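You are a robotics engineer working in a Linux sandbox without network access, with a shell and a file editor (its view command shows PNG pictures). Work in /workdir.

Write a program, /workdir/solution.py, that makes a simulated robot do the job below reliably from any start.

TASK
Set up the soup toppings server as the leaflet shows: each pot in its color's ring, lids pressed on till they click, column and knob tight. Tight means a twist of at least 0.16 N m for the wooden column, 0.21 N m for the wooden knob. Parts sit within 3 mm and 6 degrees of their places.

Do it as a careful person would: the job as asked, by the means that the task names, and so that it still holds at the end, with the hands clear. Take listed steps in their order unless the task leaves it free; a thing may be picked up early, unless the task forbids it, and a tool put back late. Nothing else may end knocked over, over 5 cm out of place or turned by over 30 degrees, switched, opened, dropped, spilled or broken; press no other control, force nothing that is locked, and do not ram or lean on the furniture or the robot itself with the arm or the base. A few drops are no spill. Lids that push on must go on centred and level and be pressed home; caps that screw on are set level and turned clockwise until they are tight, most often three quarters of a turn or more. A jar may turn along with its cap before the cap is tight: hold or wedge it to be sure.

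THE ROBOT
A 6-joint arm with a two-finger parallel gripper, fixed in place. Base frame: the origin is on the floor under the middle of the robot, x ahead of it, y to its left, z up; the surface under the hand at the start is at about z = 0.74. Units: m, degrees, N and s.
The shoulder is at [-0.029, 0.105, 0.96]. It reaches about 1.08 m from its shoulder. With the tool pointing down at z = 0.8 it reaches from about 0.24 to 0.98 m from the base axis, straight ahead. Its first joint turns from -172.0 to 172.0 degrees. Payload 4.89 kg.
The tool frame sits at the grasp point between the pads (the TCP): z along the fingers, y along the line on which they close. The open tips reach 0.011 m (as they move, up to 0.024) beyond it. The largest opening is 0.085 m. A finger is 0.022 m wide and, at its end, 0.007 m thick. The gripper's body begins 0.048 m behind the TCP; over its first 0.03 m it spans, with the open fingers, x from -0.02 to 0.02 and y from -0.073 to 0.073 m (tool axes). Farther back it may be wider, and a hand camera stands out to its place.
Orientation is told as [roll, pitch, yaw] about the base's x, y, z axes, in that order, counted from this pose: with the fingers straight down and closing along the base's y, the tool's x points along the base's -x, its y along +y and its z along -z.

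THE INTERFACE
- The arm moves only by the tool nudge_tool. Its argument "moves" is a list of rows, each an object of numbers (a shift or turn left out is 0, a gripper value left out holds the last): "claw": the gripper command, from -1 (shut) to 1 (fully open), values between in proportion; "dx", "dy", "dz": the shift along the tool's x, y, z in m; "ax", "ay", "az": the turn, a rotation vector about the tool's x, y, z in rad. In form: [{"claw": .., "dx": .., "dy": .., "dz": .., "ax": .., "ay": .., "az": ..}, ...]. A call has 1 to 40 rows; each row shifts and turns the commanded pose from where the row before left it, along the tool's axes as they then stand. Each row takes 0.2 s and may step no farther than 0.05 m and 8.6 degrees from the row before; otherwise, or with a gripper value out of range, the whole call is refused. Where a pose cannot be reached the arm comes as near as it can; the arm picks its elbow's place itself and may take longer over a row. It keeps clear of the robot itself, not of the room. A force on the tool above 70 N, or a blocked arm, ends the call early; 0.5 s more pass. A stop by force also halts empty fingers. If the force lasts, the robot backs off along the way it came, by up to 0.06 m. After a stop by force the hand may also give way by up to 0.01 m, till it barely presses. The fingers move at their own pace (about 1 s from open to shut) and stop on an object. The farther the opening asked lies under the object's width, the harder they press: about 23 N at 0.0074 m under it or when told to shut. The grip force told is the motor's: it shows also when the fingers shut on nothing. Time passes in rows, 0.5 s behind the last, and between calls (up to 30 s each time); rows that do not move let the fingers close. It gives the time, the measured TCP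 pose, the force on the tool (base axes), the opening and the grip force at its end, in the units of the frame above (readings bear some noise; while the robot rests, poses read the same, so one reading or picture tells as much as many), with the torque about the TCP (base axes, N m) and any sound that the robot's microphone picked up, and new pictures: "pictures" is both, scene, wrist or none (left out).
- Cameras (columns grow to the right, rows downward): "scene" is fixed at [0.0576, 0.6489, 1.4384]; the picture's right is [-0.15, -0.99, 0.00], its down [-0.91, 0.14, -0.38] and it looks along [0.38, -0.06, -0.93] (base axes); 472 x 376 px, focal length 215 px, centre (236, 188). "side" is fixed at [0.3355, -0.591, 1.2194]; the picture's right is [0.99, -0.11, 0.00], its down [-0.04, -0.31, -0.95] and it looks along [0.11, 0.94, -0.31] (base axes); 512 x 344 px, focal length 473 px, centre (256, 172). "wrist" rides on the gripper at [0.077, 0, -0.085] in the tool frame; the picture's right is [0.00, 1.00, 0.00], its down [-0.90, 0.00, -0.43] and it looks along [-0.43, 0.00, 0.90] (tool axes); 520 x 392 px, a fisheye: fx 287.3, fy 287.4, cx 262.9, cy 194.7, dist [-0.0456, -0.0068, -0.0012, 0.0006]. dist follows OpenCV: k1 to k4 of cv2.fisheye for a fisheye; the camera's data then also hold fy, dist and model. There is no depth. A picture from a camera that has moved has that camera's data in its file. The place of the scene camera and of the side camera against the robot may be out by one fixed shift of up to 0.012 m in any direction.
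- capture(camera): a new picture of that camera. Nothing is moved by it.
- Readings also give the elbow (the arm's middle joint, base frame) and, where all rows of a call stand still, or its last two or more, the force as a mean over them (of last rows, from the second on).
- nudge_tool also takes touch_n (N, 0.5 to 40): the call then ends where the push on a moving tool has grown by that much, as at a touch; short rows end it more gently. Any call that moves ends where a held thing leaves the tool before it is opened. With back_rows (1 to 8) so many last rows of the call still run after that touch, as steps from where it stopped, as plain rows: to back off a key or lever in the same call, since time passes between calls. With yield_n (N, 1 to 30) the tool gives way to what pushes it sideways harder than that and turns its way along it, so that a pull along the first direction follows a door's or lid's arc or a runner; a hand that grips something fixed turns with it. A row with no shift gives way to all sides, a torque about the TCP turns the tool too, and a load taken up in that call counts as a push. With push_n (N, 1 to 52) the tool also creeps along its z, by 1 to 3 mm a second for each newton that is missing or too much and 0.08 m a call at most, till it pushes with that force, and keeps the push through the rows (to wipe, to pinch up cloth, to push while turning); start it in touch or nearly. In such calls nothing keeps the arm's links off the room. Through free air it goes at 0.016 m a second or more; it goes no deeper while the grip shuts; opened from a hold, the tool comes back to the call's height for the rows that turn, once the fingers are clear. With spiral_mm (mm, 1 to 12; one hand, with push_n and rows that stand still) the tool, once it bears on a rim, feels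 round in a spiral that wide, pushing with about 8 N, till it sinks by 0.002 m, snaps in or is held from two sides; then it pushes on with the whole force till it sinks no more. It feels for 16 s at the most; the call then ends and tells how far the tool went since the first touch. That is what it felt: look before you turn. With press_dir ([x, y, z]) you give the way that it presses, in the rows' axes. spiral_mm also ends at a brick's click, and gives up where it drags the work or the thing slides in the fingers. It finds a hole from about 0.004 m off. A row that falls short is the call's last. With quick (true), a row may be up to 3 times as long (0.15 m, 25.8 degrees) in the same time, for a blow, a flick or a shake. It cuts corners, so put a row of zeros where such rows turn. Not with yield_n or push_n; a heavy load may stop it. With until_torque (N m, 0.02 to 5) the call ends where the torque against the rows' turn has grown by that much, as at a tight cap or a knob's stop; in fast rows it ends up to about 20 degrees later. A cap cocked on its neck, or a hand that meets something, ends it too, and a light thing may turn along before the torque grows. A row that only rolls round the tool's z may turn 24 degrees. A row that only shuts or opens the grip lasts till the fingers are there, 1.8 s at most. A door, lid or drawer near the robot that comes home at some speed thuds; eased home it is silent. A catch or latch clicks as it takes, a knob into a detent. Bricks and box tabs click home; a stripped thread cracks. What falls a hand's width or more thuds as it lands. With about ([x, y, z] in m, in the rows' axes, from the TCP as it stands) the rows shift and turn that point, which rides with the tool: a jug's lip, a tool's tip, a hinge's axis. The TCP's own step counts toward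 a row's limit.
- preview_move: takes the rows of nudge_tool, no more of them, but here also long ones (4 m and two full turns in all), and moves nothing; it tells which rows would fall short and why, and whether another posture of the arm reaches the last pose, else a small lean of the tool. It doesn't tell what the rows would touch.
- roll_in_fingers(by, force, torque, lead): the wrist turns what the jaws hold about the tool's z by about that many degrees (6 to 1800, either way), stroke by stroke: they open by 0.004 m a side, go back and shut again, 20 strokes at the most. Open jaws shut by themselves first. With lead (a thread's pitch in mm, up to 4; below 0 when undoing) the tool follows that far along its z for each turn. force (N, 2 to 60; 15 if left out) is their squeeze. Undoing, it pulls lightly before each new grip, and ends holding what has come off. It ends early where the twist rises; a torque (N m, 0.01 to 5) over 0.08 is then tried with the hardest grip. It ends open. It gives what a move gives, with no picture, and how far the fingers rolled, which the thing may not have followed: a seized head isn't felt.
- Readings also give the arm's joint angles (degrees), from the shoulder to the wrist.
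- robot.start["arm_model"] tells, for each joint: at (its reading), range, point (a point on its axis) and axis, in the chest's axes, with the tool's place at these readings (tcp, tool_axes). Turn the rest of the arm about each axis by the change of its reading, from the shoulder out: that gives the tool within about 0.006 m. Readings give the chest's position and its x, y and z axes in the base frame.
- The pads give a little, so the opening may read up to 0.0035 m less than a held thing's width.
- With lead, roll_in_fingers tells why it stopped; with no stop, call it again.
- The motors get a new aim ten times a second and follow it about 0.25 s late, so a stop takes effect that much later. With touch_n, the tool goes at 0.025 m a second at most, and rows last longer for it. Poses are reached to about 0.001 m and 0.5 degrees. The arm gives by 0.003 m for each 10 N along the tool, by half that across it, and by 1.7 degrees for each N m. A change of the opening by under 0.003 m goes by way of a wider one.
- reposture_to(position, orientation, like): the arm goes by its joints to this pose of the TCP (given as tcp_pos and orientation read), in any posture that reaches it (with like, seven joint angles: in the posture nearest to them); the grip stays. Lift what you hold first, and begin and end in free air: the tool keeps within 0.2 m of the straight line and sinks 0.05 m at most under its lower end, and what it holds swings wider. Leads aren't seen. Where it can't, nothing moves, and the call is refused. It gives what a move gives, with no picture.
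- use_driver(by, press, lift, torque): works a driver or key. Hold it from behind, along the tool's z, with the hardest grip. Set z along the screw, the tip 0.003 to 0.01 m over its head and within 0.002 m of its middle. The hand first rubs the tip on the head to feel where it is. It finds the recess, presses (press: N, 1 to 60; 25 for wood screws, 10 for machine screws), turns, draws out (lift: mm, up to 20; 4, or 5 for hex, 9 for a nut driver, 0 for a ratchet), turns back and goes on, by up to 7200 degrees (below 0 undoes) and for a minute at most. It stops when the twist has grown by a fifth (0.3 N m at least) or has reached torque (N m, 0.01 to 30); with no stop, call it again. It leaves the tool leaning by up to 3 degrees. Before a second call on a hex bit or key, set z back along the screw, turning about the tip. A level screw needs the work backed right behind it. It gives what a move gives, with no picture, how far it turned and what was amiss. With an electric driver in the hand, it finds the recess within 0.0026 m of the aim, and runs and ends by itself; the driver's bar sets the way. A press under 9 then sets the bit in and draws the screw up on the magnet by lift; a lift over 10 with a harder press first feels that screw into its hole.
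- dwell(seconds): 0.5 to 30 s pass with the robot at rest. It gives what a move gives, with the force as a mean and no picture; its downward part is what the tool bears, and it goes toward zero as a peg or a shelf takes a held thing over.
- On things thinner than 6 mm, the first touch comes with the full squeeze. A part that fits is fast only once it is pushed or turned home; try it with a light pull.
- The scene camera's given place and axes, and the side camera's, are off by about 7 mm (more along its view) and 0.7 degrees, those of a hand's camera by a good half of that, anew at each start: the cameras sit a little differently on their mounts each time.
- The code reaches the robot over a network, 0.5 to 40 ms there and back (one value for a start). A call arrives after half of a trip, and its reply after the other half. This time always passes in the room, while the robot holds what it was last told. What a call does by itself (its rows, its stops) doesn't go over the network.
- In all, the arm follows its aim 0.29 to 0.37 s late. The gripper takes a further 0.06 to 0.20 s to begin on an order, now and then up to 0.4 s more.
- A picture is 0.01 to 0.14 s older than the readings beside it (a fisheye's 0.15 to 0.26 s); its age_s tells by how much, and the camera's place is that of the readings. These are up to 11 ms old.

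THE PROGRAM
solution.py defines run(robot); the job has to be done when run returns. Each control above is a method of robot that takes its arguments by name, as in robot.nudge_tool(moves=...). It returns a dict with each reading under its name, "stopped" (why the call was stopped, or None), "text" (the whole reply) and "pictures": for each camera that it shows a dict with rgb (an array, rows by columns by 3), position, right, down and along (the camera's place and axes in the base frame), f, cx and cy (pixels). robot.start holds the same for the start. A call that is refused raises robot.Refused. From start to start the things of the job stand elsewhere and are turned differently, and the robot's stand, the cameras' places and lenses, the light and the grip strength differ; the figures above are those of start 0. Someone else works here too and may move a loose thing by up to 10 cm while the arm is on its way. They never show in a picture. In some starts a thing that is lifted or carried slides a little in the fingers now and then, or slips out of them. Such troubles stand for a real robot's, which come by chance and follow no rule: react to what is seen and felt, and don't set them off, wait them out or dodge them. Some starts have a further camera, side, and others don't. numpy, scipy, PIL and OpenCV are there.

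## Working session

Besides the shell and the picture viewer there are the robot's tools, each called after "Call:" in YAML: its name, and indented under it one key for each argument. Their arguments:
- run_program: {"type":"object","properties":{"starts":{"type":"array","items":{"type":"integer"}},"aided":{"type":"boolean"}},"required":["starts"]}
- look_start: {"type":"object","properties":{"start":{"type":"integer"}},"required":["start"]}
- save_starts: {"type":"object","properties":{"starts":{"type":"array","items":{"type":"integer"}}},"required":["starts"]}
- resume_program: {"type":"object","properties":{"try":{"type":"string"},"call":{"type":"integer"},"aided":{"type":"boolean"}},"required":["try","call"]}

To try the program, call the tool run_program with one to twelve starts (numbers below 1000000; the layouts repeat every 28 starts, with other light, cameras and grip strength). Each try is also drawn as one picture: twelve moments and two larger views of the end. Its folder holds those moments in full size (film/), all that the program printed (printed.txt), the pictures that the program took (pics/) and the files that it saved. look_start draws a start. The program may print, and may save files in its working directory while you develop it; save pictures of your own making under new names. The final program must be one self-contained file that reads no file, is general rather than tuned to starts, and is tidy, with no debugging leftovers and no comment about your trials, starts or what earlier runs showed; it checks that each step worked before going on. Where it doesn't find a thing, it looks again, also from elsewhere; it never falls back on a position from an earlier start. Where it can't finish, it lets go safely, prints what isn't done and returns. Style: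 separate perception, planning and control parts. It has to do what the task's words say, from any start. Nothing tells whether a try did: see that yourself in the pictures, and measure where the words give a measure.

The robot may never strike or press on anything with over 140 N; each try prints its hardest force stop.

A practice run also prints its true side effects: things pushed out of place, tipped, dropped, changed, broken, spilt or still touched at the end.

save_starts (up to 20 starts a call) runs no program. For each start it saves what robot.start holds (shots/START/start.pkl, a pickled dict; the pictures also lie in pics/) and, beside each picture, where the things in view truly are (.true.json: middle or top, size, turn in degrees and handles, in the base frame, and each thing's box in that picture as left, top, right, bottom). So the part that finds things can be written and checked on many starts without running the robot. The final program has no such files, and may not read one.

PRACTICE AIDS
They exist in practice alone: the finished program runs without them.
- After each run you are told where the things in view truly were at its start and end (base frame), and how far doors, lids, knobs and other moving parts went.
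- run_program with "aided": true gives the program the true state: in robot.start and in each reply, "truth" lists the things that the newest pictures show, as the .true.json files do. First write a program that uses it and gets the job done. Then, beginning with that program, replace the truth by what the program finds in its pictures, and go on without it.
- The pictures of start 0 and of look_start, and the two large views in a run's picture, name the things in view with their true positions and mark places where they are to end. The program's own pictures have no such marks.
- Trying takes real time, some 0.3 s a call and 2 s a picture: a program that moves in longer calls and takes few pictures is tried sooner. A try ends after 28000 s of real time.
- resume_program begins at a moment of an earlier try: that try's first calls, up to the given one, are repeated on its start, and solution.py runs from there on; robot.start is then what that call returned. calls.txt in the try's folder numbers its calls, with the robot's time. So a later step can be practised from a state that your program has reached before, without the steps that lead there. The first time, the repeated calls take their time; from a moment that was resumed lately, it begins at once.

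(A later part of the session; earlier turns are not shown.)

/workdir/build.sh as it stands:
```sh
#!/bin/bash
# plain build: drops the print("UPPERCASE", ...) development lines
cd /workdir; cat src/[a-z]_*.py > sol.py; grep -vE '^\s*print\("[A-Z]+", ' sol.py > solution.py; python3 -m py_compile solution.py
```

```bash
cd /workdir; ./build.sh; python -c "import ast;ast.parse(open('solution.py').read())"; wc solution.py; awk 'length>120' solution.py | head; cat src/a_head.py src/b_geometry.py src/c_parts.py
```

```text
  2824  16734 141027 solution.py
"""Assembles the soup toppings server in the leaflet's order.

Parts of this file:
  geometry     poses, the shapes of the parts, and what is known of the scene
  perception   finding and measuring the things in the pictures
  planning     reach, grips, view points and routes
  control      arm and gripper moves
  task         looking round, handling the parts, and the leaflet's steps, each with its checks

Lengths are in metres, angles in degrees, poses are 4 x 4 matrices in the base frame.
"""
import copy
import dataclasses
import functools
import itertools

import cv2
import numpy as np
from scipy.ndimage import minimum_filter
from scipy.optimize import linear_sum_assignment
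from scipy.spatial.transform import Rotation


# ======================================================================================
# Geometry
# ======================================================================================

UP = np.array([0.0, 0.0, 1.0])


def unit(v):
    v = np.asarray(v, float)
    return v / np.maximum(np.linalg.norm(v, axis=-1, keepdims=True), 1e-12)


def wrap(angle, period=360.0):
    return (angle + period / 2) % period - period / 2


def heading(angle):
    return np.array([np.cos(np.radians(angle)), np.sin(np.radians(angle)), 0.0])


def bearing(v):
    return float(np.degrees(np.arctan2(v[1], v[0])))


def angle_between(a, b):
    return float(np.degrees(np.arccos(np.clip(unit(a) @ unit(b), -1, 1))))


def frame(position=(0, 0, 0), axes=None):
    pose = np.eye(4)
    pose[:3, 3] = position
    if axes is not None:
        pose[:3, :3] = axes
    return pose


def shift(x=0.0, y=0.0, z=0.0):
    return frame((x, y, z))


def turn(axis, angle):
    return frame(axes=Rotation.from_euler(axis, angle, degrees=True).as_matrix())


def swing(a, b):
    """The smallest rotation matrix that takes direction a to direction b."""
    return Rotation.from_rotvec(unit(np.cross(a, b)) * np.radians(angle_between(a, b))).as_matrix()


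def along(position, axis):
    """A pose with its z along the axis and its y level."""
    return frame(position) @ turn("z", bearing(axis)) @ turn("y", angle_between(axis, UP))


def inverse(pose):
    return frame(-pose[:3, :3].T @ pose[:3, 3], pose[:3, :3].T)


def apply(pose, points):
    return np.asarray(points, float) @ pose[:3, :3].T + pose[:3, 3]


def place_of(pose):
    return pose[:3, 3].copy()


def tilt_of(pose):
    return angle_between(pose[:3, 2], UP)


def lean_of(pose):
    """How far the pose's z is from the vertical, either way up."""
    return abs(wrap(tilt_of(pose), 180))


def yaw_of(pose):
    return bearing(pose[:3, 0])


def moved(pose, offset):
    """The pose shifted along the base's axes."""
    return frame(pose[:3, 3] + offset, pose[:3, :3])


def raised(poses, height):
    return shift(z=height) @ poses


def flat_distance(a, b):
    return float(np.hypot(*(np.asarray(a)[:2] - np.asarray(b)[:2])))


def circle(radius, height=0.0, count=24):
    angles = np.linspace(0, 2 * np.pi, count, endpoint=False)
    return np.c_[radius * np.cos(angles), radius * np.sin(angles), np.full(count, height)]


class Shape:
    """A solid of revolution, given by its outline (radius, height) in millimetres.

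    rims are the outline's corners that show as circles; sides are the outline's
    segments that show as silhouettes. Both default to all of them. A shape that is
    not opaque only bounds a slimmer thing beyond its last side, and is taken to hide nothing.
    """

    CELL = 0.00025
    MARGIN = 0.1

    def __init__(self, outline, rims=None, sides=None, opaque=True):
        self.outline, self.opaque = np.array(outline, float) / 1000, opaque
        count = len(outline)
        self.rims = [i for i in range(count) if outline[i][0] > 0] if rims is None else rims
        rising = [i for i in range(count - 1) if outline[i + 1][1] > outline[i][1] and outline[i][0] > 0]
        self.sides = rising if sides is None else sides
        self.radius, self.height = self.outline.max(axis=0)
        self.foot = self.outline[:, 1].min()
        self.hull = np.concatenate([circle(r, h, 16) for r, h in self.outline])
        self.core = self.hull if opaque else self.hull[:16 * (max(self.sides) + 2)]
        cells = (self.outline - (0, self.foot - self.MARGIN)) / self.CELL
        air = np.ones((cells.max(axis=0) + self.MARGIN / self.CELL)[::-1].astype(int), np.uint8)
        cv2.fillPoly(air, [np.round(cells * 16).astype(np.int32)], 0, shift=4)
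        self.field = cv2.distanceTransform(air, cv2.DIST_L2, cv2.DIST_MASK_PRECISE) * self.CELL

    @property
    def overturned(self):
        """The solid's pose when it is turned upside down in its own place."""
        return shift(z=self.height + self.foot) @ turn("x", 180)

    @property
    def stubby(self):
        return self.height < 4 * self.radius

    @functools.cache
    def skin(self, spacing):
        """Points all over the solid's surface; one that is not opaque counts as no thicker than at its foot."""
        corners = np.minimum(self.outline, (self.radius if self.opaque else self.outline[1, 0], np.inf))
        return np.concatenate([circle(r, h, int(2 * np.pi * r / spacing) + 1)
                               for a, b in zip(corners, np.roll(corners, -1, axis=0)) if a[0] + b[0] > 0
                               for r, h in np.linspace(a, b, int(np.linalg.norm(b - a) / spacing) + 1, endpoint=False)])

    def distance(self, points):
        """How far points in the solid's own frame are from it: 0 inside, MARGIN or more if far."""
        r = (np.hypot(points[..., 0], points[..., 1]) / self.CELL + 0.5).astype(int)
        h = ((points[..., 2] - self.foot + self.MARGIN) / self.CELL + 0.5).astype(int)
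        rows, cols = self.field.shape
        return self.field[np.clip(h, 0, rows - 1), np.minimum(r, cols - 1)]

    def hides(self, points, eye):
        """Which points the solid hides from the eye (all in the solid's own frame)."""
        rays = unit(eye - points)
        middle = np.array([0, 0, (self.height + self.foot) / 2])
        reach = np.hypot(self.radius, self.height - middle[2])
        ahead = np.sum((middle - points) * rays, axis=1)
        half = np.sqrt(np.maximum(reach ** 2 - np.sum((middle - points) ** 2, axis=1) + ahead ** 2, 0))
        near = (half > 0) & (ahead + half > 0) & self.opaque
        start = np.maximum(ahead - half, 0)[near, None]
        steps = start + ((ahead + half)[near, None] - start) * np.linspace(0, 1, 48) ** 1.4
        hidden = np.zeros(len(points), bool)
        hidden[near] = self.distance(points[near, None] + steps[..., None] * rays[near, None]).min(axis=1) == 0
        return hidden

    def edges(self, eye, spacing):
        """Points on the edges as seen from the eye, with their tangents and outward directions."""
        found = [np.zeros((3, 0, 3))]
        for i in self.rims:
            r, h = self.outline[i]
            a = np.linspace(0, 2 * np.pi, max(12, int(2 * np.pi * r / spacing)), endpoint=False)
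            radial = np.c_[np.cos(a), np.sin(a), 0 * a]
            before = unit(self.outline[i] - self.outline[i - 1])
            after = unit(self.outline[(i + 1) % len(self.outline)] - self.outline[i])
            out_h, out_r = unit(before + after) * (-1, 1)
            found.append((r * radial + h * UP, np.cross(UP, radial), out_r * radial + abs(out_h) * UP))
        for i in self.sides:
            (r0, h0), (r1, h1) = self.outline[i], self.outline[i + 1]
            slope = (r1 - r0) / (h1 - h0)
            cosine = (r0 + slope * (eye[2] - h0)) / max(np.hypot(eye[0], eye[1]), 1e-9)
            count = int(np.hypot(r1 - r0, h1 - h0) / spacing)
            if abs(cosine) > 0.95 or count < 1:
                continue
            h = h0 + (h1 - h0) * (np.arange(count)[:, None] + 0.5) / count
            for sign in (-1, 1):
                radial = heading(bearing(eye) + sign * np.degrees(np.arccos(cosine)))
                ones = np.ones((count, 1))
                found.append(((r0 + slope * (h - h0)) * radial + h * UP,
                              ones * unit(slope * radial + UP), ones * unit(radial - slope * UP)))
        return [np.concatenate(column) for column in zip(*found)]


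class Bowl:
    """Half an ellipsoid that is open toward -y. Like a Shape it gives its edges, but it hides nothing."""

    def __init__(self, centre, radii):
        self.centre, self.radii = np.array(centre) / 1000, np.array(radii) / 1000

    @staticmethod
    def hides(points, _eye):
        return np.zeros(len(points), bool)

    def edges(self, eye, spacing):
        eye = (eye - self.centre) / self.radii
        ring = circle(1.0, count=int(2 * np.pi * self.radii.max() / spacing))
        back, rim = ring @ swing(UP, eye).T, ring[:, [0, 2, 1]]
        back, rim = back[back[:, 1] > 0], rim[(rim @ eye > 0) | (eye[1] < 0)]
        points, tangents = np.r_[back, rim], np.r_[np.cross(eye, back), np.cross((0, 1, 0), rim)]
        return points * self.radii + self.centre, unit(tangents * self.radii), points


def lying_stance(shape, yaw):
    """The pose of a solid that lies with its middle at the origin and its top toward the yaw."""
    return turn("z", yaw) @ turn("y", 90) @ shift(z=-shape.height / 2)


def tube(inner, outer, height, **options):
    return Shape([(inner, 0), (outer, 0), (outer, height), (inner, height)], **options)


def body_of(shape):
    """A body is a list of shapes, each with its pose in the body."""
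    return [(shape, np.eye(4))]


def solids_of(body, pose):
    return [(shape, pose @ local) for shape, local in body]


# ======================================================================================
# The parts and the scene
# ======================================================================================

# The server's frame lies in the middle of its top, with x toward the yellow ring.
# In the leaflet the pots' labels face its -y, and the spoons' bowls spread along its x.
TABLE_GUESS = 0.74
TABLE_DEPTH, TABLE_WIDTH = 0.80, 1.32
WALL_GAP = 0.05    # walls may stand this near the table's back and sides
BOARD = 0.008
SLAB_HEIGHT = 0.022
SLAB = Shape([(0, -22), (113, -22), (113, -1), (112.2, 0), (0, 0)], rims=[3], sides=[])
STUD = Shape([(0, 0), (2.5, 0), (2.5, 10), (0, 10)], rims=[], sides=[])
RING = tube(26, 29.3, 10)
SOCKET = tube(6.2, 8.5, 28, rims=[2, 3])
RING_PLACES = [shift(*0.0732 * heading(60 * i)) for i in range(6)]
SOCKET_PLACES = [shift(*0.0982 * heading(90 + 120 * i)) for i in range(3)]
SERVER = body_of(SLAB) + body_of(STUD) + [(RING, p) for p in RING_PLACES] + [(SOCKET, p) for p in SOCKET_PLACES]
HUES = {"yellow": 42, "green": 112, "red": 359, "blue": 216, "orange": 22, "purple": 288}

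# Each part's frame lies in the middle of its foot.
SHAPES = {
    "pot": Shape([(0, 0), (25, 0), (24.9, 46.2), (22.6, 47.5), (22.6, 42), (0, 42)], rims=[1, 2, 3], sides=[1]),
    "lid": Shape([(26, 0), (29.3, 0), (29.3, 1), (29.3, 9), (28.5, 9.7), (17.5, 9.7), (17.5, 8), (26, 8)],
                 rims=[2, 4, 5], sides=[2]),
    "column": Shape([(0, 0), (12, 0), (12, 105), (2.5, 105), (2.5, 121), (0, 121)], rims=[1, 2, 4]),
    "dish": Shape([(3.3, 0), (34, 0), (50.2, 22), (46, 22), (30, 4), (3.3, 4)], rims=[2, 5], sides=[]),
    "knob": Shape([(0, 0), (9, 0), (9, 20), (14, 27), (14, 41), (9, 46), (0, 46)], rims=[1, 3, 4, 5]),
    "spoon": Shape([(0, 0), (4.4, 0), (4.4, 66), (2, 68), (2, 84), (11.5, 93), (11.5, 106), (0, 115)],
                   rims=[1], sides=[1, 3], opaque=False),
}
# Seen from above, a spoon that lies shows its bowl's full width.
FLAT_SPOON = Shape([(0, 0), (4.4, 0), (4.4, 66), (2, 68), (2, 85), (6.3, 88), (9.3, 93), (10.6, 98), (10.6, 103),
                    (9.3, 108), (6.3, 112.5), (0, 115.3)], rims=[1], sides=[1, 3, 4, 5, 6, 7, 8, 9, 10], opaque=False)
COUNTS = {"pot": 6, "lid": 6, "dish": 1, "column": 1, "spoon": 3, "knob": 1}
RING_PLAY = 0.001
LID_SEAT = 0.0402
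STACK_SEATS = {"column": 0.0, "dish": 0.105, "knob": 0.109}
THREAD_PITCH = 0.001
HOLDER = tube(6.3, 8.8, 28, rims=[1, 2, 3], sides=[1])
LABEL_ARC = 118.0
SPOON_SHOULDER = 0.068
BOWL = Bowl((0, -2.3, 100.3), (11, 4.1, 15))

# The leaflet's frame lies in the middle of its lower edge, with x pointing behind it.
LEAFLET_WIDTH, LEAFLET_LENGTH = 0.42, 0.305
LEAFLET_SLOPE = turn("y", 29.0)[:3, 2]


@dataclasses.dataclass(eq=False)
class Part:
    kind: str
    pose: np.ndarray
    colour: str = ""
    tints: np.ndarray = None    # how well a pot matched each colour when it was first seen
    views: list = dataclasses.field(default_factory=list)
    match: float = 0.0
    in_holder: bool = False
    placed: bool = False
    strayed: bool = False    # it has been found elsewhere, and may be either way up
    perched: bool = False    # it rests on or against another thing, at any slant

    @property
    def name(self):
        return f"{self.colour} {self.kind}".strip()

    @property
    def shape(self):
        return SHAPES[self.kind]

    @property
    def body(self):
        if self.kind == "spoon" and (self.lying or self.perched):
            return body_of(FLAT_SPOON)
        return body_of(self.shape) + (body_of(HOLDER) if self.in_holder else [])

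    @property
    def middle(self):
        return apply(self.pose, self.shape.height / 2 * UP)

    @property
    def lowest(self):
        return apply(self.pose, self.shape.core)[:, 2].min()

    @property
    def lying(self):
        return lean_of(self.pose) > 45

    @property
    def upside_down(self):
        return tilt_of(self.pose) > 135


@dataclasses.dataclass
class Scene:
    """What is known of the things on the table."""
    server: np.ndarray
    leaflet: np.ndarray = None
    parts: list = dataclasses.field(default_factory=list)
    holders: list = dataclasses.field(default_factory=list)      # where spoons have been taken from
    clearings: list = dataclasses.field(default_factory=list)    # where broad parts have stood level
    table_top: np.ndarray = None

    @property
    def table(self):
        return self.server[2, 3] - SLAB_HEIGHT

    def all_of(self, kind):
        return [part for part in self.parts if part.kind == kind]

    def loose(self, kind):
        return [part for part in self.all_of(kind) if not part.placed]

    def missing(self):
        """How many parts of each kind are not yet known."""
        counts = {kind: count - len(self.all_of(kind)) for kind, count in COUNTS.items()}
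        return {kind: count for kind, count in counts.items() if count}

    def move_server(self, pose):
        for part in self.parts:
            if part.placed:
                part.pose = pose @ inverse(self.server) @ part.pose
        self.server = pose

    def vacate(self, part):
        """Notes that the part is gone from its place, which is now free."""
        if part.in_holder:
            self.holders.append(part.pose)
        elif part.shape.radius > 0.02 and lean_of(part.pose) < 1 and part.lowest < self.table + BOARD + 0.002:
            self.clearings.append(shift(*part.pose[:2, 3], part.lowest))
        part.in_holder, part.placed, part.perched, part.views = False, False, False, []

    def solids(self, without=None):
        found = solids_of(SERVER, self.server)
        for part in self.parts:
            if part is not without:
                found += solids_of(part.body, part.pose)
        return found + [(HOLDER, pose) for pose in self.holders]

    def distance(self, points, without=None):
        """How far points are from the nearest known thing."""
        gaps = [shape.distance(apply(inverse(pose), points)) for shape, pose in self.solids(without)]
        return np.min(gaps + [self.leaflet_distance(points)], axis=0)

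    def edge_distance(self, points, front=False):
        """How far points are inside the table's back and side edges and, if asked, its front edge."""
        if self.table_top is None:
            return np.full(points.shape[:-1], np.inf)
        x, y, _ = np.moveaxis(apply(inverse(self.table_top), points), -1, 0)
        return np.minimum(TABLE_DEPTH / 2 - (np.abs(x) if front else x), TABLE_WIDTH / 2 - np.abs(y))

    def leaflet_distance(self, points):
        """How far points are from the leaflet, which stands like a tent."""
        if self.leaflet is None:
            return np.full(points.shape[:-1], np.inf)
        x, y, z = np.moveaxis(apply(inverse(self.leaflet), points), -1, 0)
        back, _, top = LEAFLET_LENGTH * LEAFLET_SLOPE
        face = (np.abs(x - back) - back) * LEAFLET_SLOPE[2] + z * LEAFLET_SLOPE[0]
        return np.hypot(np.maximum(np.maximum(face, z - top), 0), np.maximum(np.abs(y) - LEAFLET_WIDTH / 2, 0))


def fingertip_reach(opening):
    """How far the fingertips stand beyond the TCP; they advance as the linkage closes."""
    return float(np.interp(opening, [0, 0.024, 0.049, 0.058, 0.07, 0.085],
                           [0.0243, 0.0240, 0.0212, 0.0193, 0.0162, 0.0108]))


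def gripper_boxes(opening):
    """Boxes (low corner, high corner) in the tool frame that cover what the gripper hides."""
    half, tip = opening / 2, fingertip_reach(opening)
    boxes = [((-0.038, -0.04, -0.14), (0.038, 0.04, -0.095)), ((-0.021, -0.073, -0.095), (0.021, 0.073, -0.05))]
    for y0, y1, x, z0, z1 in ((half + 0.0005, half + 0.009, 0.012, tip - 0.04, tip + 0.001),
                              (half + 0.002, half + 0.016, 0.012, tip - 0.04, tip - 0.006),
                              (half * 0.7, half + 0.033, 0.017, -0.06, tip - 0.038)):
        boxes += [((-x, y0, z0), (x, y1, z1)), ((-x, -y1, z0), (x, -y0, z1))]
    return np.array(boxes)
```

```bash
cd /workdir; cat src/h_planner.py
```

```text
# ======================================================================================
# Planning: grips, view points and routes
# ======================================================================================

FULL_OPENING = 0.085
PAD_WIDTH = 0.022
WRIST_RADIUS = 0.065
HAND_CAMERA = np.array([0.077, 0.0, -0.085])
CLEAR_SIGHT = unit([-0.30, 0.0, 0.95])      # the hand camera's line of sight that the fingers hide least
STANDOFF = 0.07                             # a grip is approached, and left, from this far along the tool
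LIFT = 0.035                                # a part is first lifted straight up by this much
HOVER = 0.025                               # and is looked at this far over where it goes in
DRAG = 0.06                                 # a part that is hemmed in is drawn this far into the open
PITCHES = np.array([0, 8, -8, 16, -16, 24, -24, 32, -32, 40, -40, 50, -50])
LYING_PITCHES = np.array([32, -32, 40, -40, 48, -48, 56, -56, 64, -64, 72, -72, 80])
YAWS = np.arange(0, 360, 10)
TURNS = np.array([turn("z", yaw) for yaw in YAWS])


@dataclasses.dataclass
class Handling:
    """How a kind of part is held and set in its place."""
    width: float          # between the pads
    tips: float           # the fingertips' height over the part's foot
    entry: float          # how far over its seat the part meets its ring, rim, stud or socket
    play: float = 0.001   # how far off the middle it still goes in
    thread: float = 0.0   # how far over its seat its thread stops it
    tight: float = 0.0    # the twist (N m) at which it is tight
    spare: tuple = (0.014, 0.007)   # by how much the fingers may be wider than the part on their way to it
    bite: float = 0.0025  # how much deeper than its entry it must be, to be surely in
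    slack: float = 0.0    # how far a long part may slide down through the fingers and still be held

    @property
    def release(self):
        return self.width + 0.007

    @property
    def lift(self):
        return LIFT + self.slack

    @property
    def hover(self):
        return self.entry + HOVER + self.slack


HANDLING = {
    "pot": Handling(0.050, 0.027, 0.010),
    "lid": Handling(0.0586, 0.0015, 0.0078),
    "column": Handling(0.024, 0.076, 0.010, thread=0.004, tight=0.16),
    "dish": Handling(0.005, 0.0105, 0.016, spare=(0.011,)),
    "knob": Handling(0.028, 0.025, 0.012, thread=0.007, tight=0.21),
    "spoon": Handling(0.009, 0.052, 0.028, play=0.0022, spare=(0.023,), bite=0.006, slack=0.04),
}


@dataclasses.dataclass
class Grip:
    tool: np.ndarray      # the tool's pose in the part's frame
    opening: float        # on the way to the part
    turn: np.ndarray      # how the part will be turned on its seat
    cost: float


def side_grip(kind, pitch, tips, lying=False):
    """The tool's pose in the part's frame with the pads on both sides of the part, leaning by pitch from its axis."""
    width, side = HANDLING[kind].width, np.sign(pitch)
    back = shift(z=-fingertip_reach(width))
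    if lying:
        # The pads' lower corner reaches past the part's axis, but not down to the table.
        past = min(width / 2 - 0.0015, 0.008)
        return tool_pose((-side * past, 0, tips + 0.006), 0, pitch) @ shift(-side * PAD_WIDTH / 2) @ back
    if kind == "spoon":
        return tool_pose(tips * UP, 0, pitch) @ back
    # Leaning pads meet a broad part near their lower corner.
    tips += 0.004 * abs(np.sin(np.radians(pitch)))
    return tool_pose(tips * UP, 0, pitch) @ shift(side * 0.007 * min(abs(pitch) / 15, 1)) @ back


# A spoon in its socket is turned by its bowl, where the hand is clear of the dish.
BOWL_GRIPS = TURNS[YAWS % 180 == 0] @ side_grip("spoon", 0, 0.094)
BOWL_THICKNESS = 0.005


def grip_table(takes, leaves):
    """Each style of grip at every yaw: the tool's poses in the part's frame and in the frame of its next place."""
    return TURNS @ np.array(takes)[:, None], TURNS @ np.array(leaves)[:, None]


@functools.cache
def standing_grips(kind, lying=False):
    """Grips that take the part as it stands or lies, and stand it upright."""
    handling = HANDLING[kind]
    if kind == "dish":
        wall = shift(0, -0.038, handling.tips) @ POINTING_DOWN @ turn("x", -38)
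        styles = [wall @ turn("z", flip) @ shift(z=-fingertip_reach(handling.width)) for flip in (0, 180)]
    else:
        styles = [side_grip(kind, pitch, handling.tips, lying) for pitch in (LYING_PITCHES if lying else PITCHES)]
    return grip_table(styles, styles)


@functools.cache
def overturning_grips(kind):
    """Grips that take an upside-down part low at its side, and set it on its edge past its tipping point
    or, if it is not flat, on its side."""
    shape, takes, leaves = SHAPES[kind], [], []
    tips = max(shape.height - HANDLING[kind].tips - 0.012, 0.0015)
    overturn = 110 if shape.height < shape.radius else 90
    for pitch in (54, 60, 66, 72):
        take, leave = shape.overturned @ side_grip(kind, pitch, tips), tool_pose((0, 0, 0), 0, pitch - overturn)
        hull = apply(leave @ inverse(take), shape.hull)
        takes.append(take)
        leaves.append(moved(leave, (shape.radius, 0, 0) - hull[np.argmin(hull[:, 2])]))
    return grip_table(takes, leaves)


@functools.cache
def laying_grips(kind):
    """Grips that take a lying part from about above, anywhere along its shaft, and lay it down again."""
    shape, width = SHAPES[kind], HANDLING[kind].width
    shaft = shape.outline[np.abs(shape.outline[:, 0] - width / 2) < 0.001, 1]
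    heights = [shaft.mean()] if shape.stubby else np.arange(0.009, shaft.max() - 0.008, 0.012)
    takes = []
    for height, pitch, flip in itertools.product(heights, (90, 70, 110) if shape.stubby else (90,), (0, 180)):
        past = min(width / 2 - 0.0015, 0.008) - PAD_WIDTH / 2 * abs(np.cos(np.radians(pitch)))
        takes.append(tool_pose((-past, 0, height), 0, pitch) @ shift(z=-fingertip_reach(width)) @ turn("z", flip))
    laid = shift(z=width / 2) @ lying_stance(shape, 0) @ turn("z", 180)
    return grip_table(takes, laid @ takes)


def grips_for(part, purpose):
    """The grips with which to "seat" the part on the server, or to "stand" or "lay" it on a clearing; or None."""
    if part.upside_down:
        return overturning_grips(part.kind) if purpose == "stand" and part.kind != "dish" else None
    if purpose == "lay":
        return laying_grips(part.kind) if part.lying and part.shape.height > part.shape.radius else None
    if part.kind == "spoon" and 60 < lean_of(part.pose) < 89.5:
        return None    # its slant is not known well enough to hit a socket
    if purpose == "seat" and HANDLING[part.kind].tight:
        return None if part.lying else [poses[:1] for poses in standing_grips(part.kind)]
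    return standing_grips(part.kind, part.lying)


@functools.cache
def hand_spheres(opening):
    """Spheres (x, y, z, radius) in the tool frame that outline the hand."""
    half, tip = opening / 2, fingertip_reach(opening)
    finger = [(x, half + y, tip - z, 0.0) for x in (-0.011, -0.004, 0.004, 0.011)
              for y, z in ((0, 0), (0.007, 0), (0.014, 0.007), (0.014, 0.017), (0.015, 0.027), (0, 0.013), (0, 0.026))]
    knuckle = np.array([0, half + 0.0165, tip - 0.042, 0.0135])
    top = np.array([0, 0.0495 + 0.07 * opening, -0.065 - 0.3 * opening, 0.0135])
    finger += list(np.linspace(knuckle, top, 6)) + [(0, 0.4 * half + 0.008, -0.048, 0.019), (0, 0.035, -0.08, 0.028)]
    body = [(0, 0, -0.075, 0.028), (0, 0, -0.115, 0.043), (0, 0, -0.155, 0.048), (0, 0, -0.2, 0.055),
            (0.082, 0, -0.098, 0.024), (0.055, 0, -0.117, 0.022), (-0.042, 0, -0.097, 0.02), (-0.042, 0, -0.115, 0.02)]
    return np.concatenate([finger, np.array(finger) * (1, -1, 1, 1), body])


@functools.cache
def fingertip_touches():
    """Tool poses, upright or leaning, at which the lowest edge of the shut fingertips lies at the origin."""
    poses = []
    for pitch, roll in ((0, 0), (20, 0), (-20, 0), (40, 0), (-40, 0), (0, 20), (0, -20), (0, 35), (0, -35)):
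        pose = tool_pose((0, 0, 0), 0, pitch, roll)
        hand = apply(pose, hand_spheres(0)[:, :3])
        poses.append(moved(pose, -hand[hand[:, 2] < hand[:, 2].min() + 0.001].mean(axis=0)))
    return (TURNS[::2] @ np.array(poses)[:, None]).reshape(-1, 4, 4)


class Planner:
    """Chooses tool poses and ways that the arm reaches and that keep clear of the scene."""

    MARGIN = 0.015
    OVER_LOOSE_THINGS = 0.045

    def __init__(self, kinematics, scene):
        self.kinematics, self.scene = kinematics, scene

    def clearance(self, poses, opening, part=None, hold=None, floor=0.0):
        """For each pose, how near the hand comes to anything but the part; with hold, the part is in the hand."""
        poses = np.asarray(poses)
        spheres = hand_spheres(round(opening, 3))
        if hold is not None:
            hull = apply(hold, np.r_[part.shape.hull, part.shape.core - HANDLING[part.kind].slack * UP])
            spheres = np.r_[spheres, np.c_[hull, np.zeros(len(hull))]]
        wrist = self.kinematics.wrist(poses)
        forearm = [wrist[2] + length * unit((self.kinematics.origin - wrist[2]) * (1, 1, 0)) for length in (0.08, 0.16)]
        hand = spheres[:, :3] @ poses[:, :3, :3].transpose(0, 2, 1) + poses[:, None, :3, 3]
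        points = np.concatenate([hand, np.stack([*wrist, *forearm], axis=1)], axis=1)
        radii = np.r_[spheres[:, 3], [WRIST_RADIUS] * 5]
        height = (points[..., 2] - radii - np.where(radii > 0, BOARD, 0)).min(axis=1) - self.scene.table - floor
        # The table's height is known well, so the fingertips may come much nearer to it.
        gap = height if floor else height * 10
        room = np.minimum(self.scene.leaflet_distance(points), self.scene.edge_distance(points) + WALL_GAP)
        gap = np.minimum(gap, (room - radii).min(axis=1))
        low_wrist = wrist[0][:, 2] < self.scene.table + 0.25
        for shape, where in self.scene.solids(part):
            reach = np.where(low_wrist, 0.45, 0.2) + shape.radius + shape.height
            near = np.linalg.norm(poses[:, :3, 3] - place_of(where), axis=1) < reach
            distances = shape.distance(apply(inverse(where), points[near])) - radii
            gap[near] = np.minimum(gap[near], distances.min(axis=1, initial=np.inf))
        return gap

    def is_free(self, pose, opening):
        return self.kinematics.reaches(pose) and self.clearance([pose], opening, floor=0.03)[0] > self.MARGIN

    def _costs(self, tools, usable, part, openings, rise):
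        """The cost of each tool pose at the part, with the way along the tool and straight up by rise."""
        tools, costs = tools.reshape(-1, 4, 4), np.full(usable.size, np.inf)
        ways = np.array([tools @ shift(z=-back) for back in (0, 0.012, 0.03, STANDOFF)])
        lifts = np.array([raised(tools, height) for height in (0, rise / 2, rise)])
        chosen = usable.ravel() & self.kinematics.reaches(np.r_[ways, lifts]).all(axis=0)
        if chosen.any():
            gaps = [self.clearance(poses[:, chosen].reshape(-1, 4, 4), opening, part).reshape(len(poses), -1)
                    for poses, opening in zip((ways, lifts), openings)]
            gap = np.concatenate(gaps).min(axis=0)
            lean = np.degrees(np.arccos(np.clip(-tools[chosen, 2, 2], -1, 1)))
            costs[chosen] = np.where(gap > 0.001, 8 * np.clip(1 - gap / 0.011, 0, 1) ** 2 + (lean / 20) ** 2, np.inf)
        return costs.reshape(usable.shape)

    def _pick_costs(self, part, tools):
        """The cost of taking the part with each of these grips, for each opening of the fingers."""
        handling, picks = HANDLING[part.kind], part.pose @ tools
        usable = np.ones(tools.shape[:2], bool)
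        if part.kind == "spoon":
            # Steep fingers must have the bowl flat between them.
            usable = (np.abs(tools[..., 2, 2]) < 0.87) | (YAWS % 180 == 0)
        if part.lying:
            hand = hand_spheres(round(handling.width + handling.spare[-1], 3))
            usable &= (picks[..., 2, :3] @ hand[:, :3].T).min(axis=-1) + picks[..., 2, 3] > part.lowest
        costs = [self._costs(picks, usable, part, (handling.width + spare, handling.width), handling.lift) + 1.5 * i
                 for i, spare in enumerate(handling.spare)]
        return np.array(costs) + (12 * np.abs(picks[..., 2, 1]) if part.kind != "dish" else 0)

    def choose_grip(self, part, seat, present, shunned=(), purpose="seat"):
        """The best grip that takes the part from where it is to the seat; None if there is none.

        shunned are the tool poses at which the fingers have failed to close on it.
        """
        handling, grips, on_server = HANDLING[part.kind], grips_for(part, purpose), purpose == "seat"
        if grips is None:
            return None
        tools, leaves = grips
        picks, places, options = part.pose @ tools, seat @ leaves, self._pick_costs(part, tools)
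        pick = options.min(axis=0) + np.abs(self.kinematics.roll(picks) - self.kinematics.roll(present)) / 300
        tips = (0, 0, fingertip_reach(handling.width), 1)
        for tool in shunned:
            near = np.linalg.norm((picks - tool) @ tips, axis=-1) < 0.02
            pick += 20 * (near & (np.abs(picks[..., :3, 1] @ tool[:3, 1]) > 0.85))
        place = self._costs(places, np.ones(pick.shape, bool), part, (handling.release, handling.width), handling.hover)
        if part.kind == "spoon" and purpose != "lay":
            place += 4 * ~shows_handle(np.linalg.inv(tools))
        if purpose == "lay":
            # It is to lie so that it can be stood up from there.
            laid = [dataclasses.replace(part, pose=pose) for pose in places[0] @ inverse(tools[0, 0])]
            place += [min(self._pick_costs(p, standing_grips(part.kind, True)[0]).min(), 50) for p in laid]
        if on_server and handling.tight:
            place += (self.kinematics.roll(places) + self.kinematics.roll_limit) / 100
        turned = YAWS[None, :] - YAWS[:, None]
        total = pick[:, :, None] + place[:, None, :]
        total += np.abs(self.kinematics.roll(picks)[:, :, None] - self.kinematics.roll(places)[:, None, :]) / 300
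        if on_server and part.kind in ("pot", "spoon"):
            total += 2.5 * (turned != 0)
        style, i, j = np.unravel_index(np.argmin(total), total.shape)
        if not np.isfinite(total[style, i, j]):
            return None
        opening = handling.width + handling.spare[np.argmin(options[:, style, i])]
        return Grip(tools[style, i], opening, leaves[style, j] @ inverse(tools[style, i]), float(total[style, i, j]))

    def choose_turn(self, part, hold, place):
        """How the held part is best turned to be stood on the place; None if the hand cannot get there."""
        handling = HANDLING[part.kind]
        tools = (place @ TURNS @ inverse(hold))[None]
        costs = self._costs(tools, np.ones((1, len(YAWS)), bool), part, (handling.release, handling.width), HOVER)[0]
        return TURNS[np.argmin(costs)] if np.isfinite(costs).any() else None

    def choose_drag(self, part, futile):
        """A tool pose with the shut fingertips on the part's middle, and the way along which they can draw it
        into the open; or None. futile are the ways that are no use."""
        skin, shares = apply(part.pose, part.shape.skin(0.004)), np.linspace(0, 1, 5)
        top = skin[np.linalg.norm((skin - part.middle)[:, :2], axis=1) < 0.01, 2].max(initial=part.lowest)
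        tools = shift(*part.middle[:2], top + 0.002) @ fingertip_touches()

        def cost(way):
            gaps = self.scene.distance(skin + shares[:, None, None] * way, part)
            far = abs(flat_distance(part.middle + way, self.kinematics.origin) - 0.58)
            tried = sum(angle_between(way, other) < 50 for other in futile)
            brink = self.scene.edge_distance(part.middle + way, front=True) < 0.08
            return (300 * np.mean(gaps == 0) - 300 * np.minimum(gaps.min(axis=1), 0.04).mean()
                    + 30 * far + 20 * tried + 100 * brink)

        options = []
        for way in sorted((DRAG * heading(yaw) for yaw in YAWS[::2]), key=cost)[:4]:
            costs = [self._costs(frame(share * way) @ tools, np.ones(len(tools), bool), part, (0, 0), LIFT)
                     for share in shares[::2]]
            costs = np.max(costs, axis=0) + np.abs(self.kinematics.roll(tools)) / 300
            options.append((costs.min() + cost(way), tools[np.argmin(costs)], way))
        best, tool, way = min(options, key=lambda option: option[0])
        return (tool, way) if np.isfinite(best) else None

    def roll_room(self, part, tool, angle):
        """By how much of the angle the hand can roll round the part from this pose, with its fingers open."""
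        steps = np.linspace(0, angle, int(abs(angle) / 5) + 2)
        poses = np.array([tool @ turn("z", step) for step in steps])
        fine = np.abs(self.kinematics.roll(tool) + steps) <= self.kinematics.roll_limit
        fine &= self.clearance(poses, HANDLING[part.kind].release, part) > 0.002
        return float(steps[max(np.cumprod(fine).sum() - 1, 0)])

    def choose_stroke(self, part, angle):
        """An upright tool pose on the part from which the hand rolls by as much of the angle as it can."""
        tools = part.pose @ (BOWL_GRIPS if part.kind == "spoon" else standing_grips(part.kind)[0][0])
        tools = tools[self.kinematics.reaches(tools)]
        rooms = np.abs([self.roll_room(part, tool, angle) for tool in tools])
        gaps = self.clearance(tools, HANDLING[part.kind].release, part)
        return tools[np.argmax(rooms + 500 * np.minimum(gaps, 0.01))]

    def choose_clearing(self, part, purpose="stand"):
        """A free, level place within easy reach where a part can be set down; a spoon stands in an empty holder."""
        def room(pose):
            return min(flat_distance(place_of(pose), place_of(where)) - shape.radius
                       for shape, where in self.scene.solids(part) if where is not pose)

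        def merit(pose):
            return min(room(pose), 0.12) - 0.3 * abs(flat_distance(place_of(pose), self.kinematics.origin) - 0.58)

        places = self.scene.holders if (part.kind, purpose) == ("spoon", "stand") else self.scene.clearings
        size = part.shape.height / 2 if purpose == "lay" else part.shape.radius
        return max((pose for pose in places if room(pose) > size + 0.004), key=merit,
                   default=shift(*part.middle[:2], part.lowest))

    def viewpoint(self, point, yaw, distance, opening, pitch=0.0, roll=0.0):
        """A free tool pose from which the camera sees the point, as much like the wish as can be; or None."""
        changes = itertools.product((0, -15, 15, -30, 30, -50, 50), (0, -15, 15, -30), (0, 0.04, 0.08, 0.14))
        for aside, lean, farther in sorted(changes, key=lambda c: abs(c[0]) / 15 + abs(c[1]) / 10 + c[2] / 0.03):
            tool = tool_pose((0, 0, 0), yaw + aside, pitch + lean, roll)
            tool = moved(tool, point - apply(tool, HAND_CAMERA + (distance + farther) * CLEAR_SIGHT))
            if self.is_free(tool, opening):
                return tool
        return None

    def beside(self, tool, opening, present):
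        """A free pose for a second look at what lies under the tool; or None."""
        poses = [tool @ shift(x, y, -back) for x, y in ((0, 0.07), (0, -0.07), (-0.05, 0), (0.06, 0))
                 for back in (0.04, 0.08)]
        poses[:4] = sorted(poses[:4], key=lambda pose: round(flat_distance(place_of(pose), place_of(present)), 1))
        return next((pose for pose in poses if self.is_free(pose, opening)), None)

    def route(self, start, goal, opening, part=None, hold=None):
        """The corners of a clear way from start to goal, no higher than it must be; None if there is none."""
        kinematics = self.kinematics

        def least(a, b, floor=0.0):
            poses = kinematics.line(a, b, 0.012, 8.0)
            if (kinematics.spare(poses[1:-1]) < 0.004).any():
                return -np.inf
            return self.clearance(poses, opening, part, hold, floor).min()

        ends = np.minimum(self.clearance([start, goal], opening, part, hold), self.MARGIN) - 0.002
        if flat_distance(place_of(start), place_of(goal)) < 0.1 and least(start, goal) >= ends.min():
            return [goal]
        if least(start, goal, self.OVER_LOOSE_THINGS) >= 2 * self.MARGIN:
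            return [goal]
        heights = max(start[2, 3], goal[2, 3]) + np.arange(0, 0.36, 0.02)
        for needed, height in itertools.product((ends, np.minimum(ends, 0.002)), heights):
            first, last = (kinematics.drawn_in(raised(pose, height - pose[2, 3])) for pose in (start, goal))
            if least(start, first) < needed[0] or least(last, goal) < needed[1]:
                continue
            line = kinematics.line(first, last, 0.012, 8.0)
            for bend in (0, 0.12, -0.12):
                corners = [first, kinematics.drawn_in(line[len(line) // 2], bend), last] if bend else [first, last]
                if all(least(a, b, self.OVER_LOOSE_THINGS) >= self.MARGIN for a, b in zip(corners, corners[1:])):
                    return corners + [goal]
        return None
```

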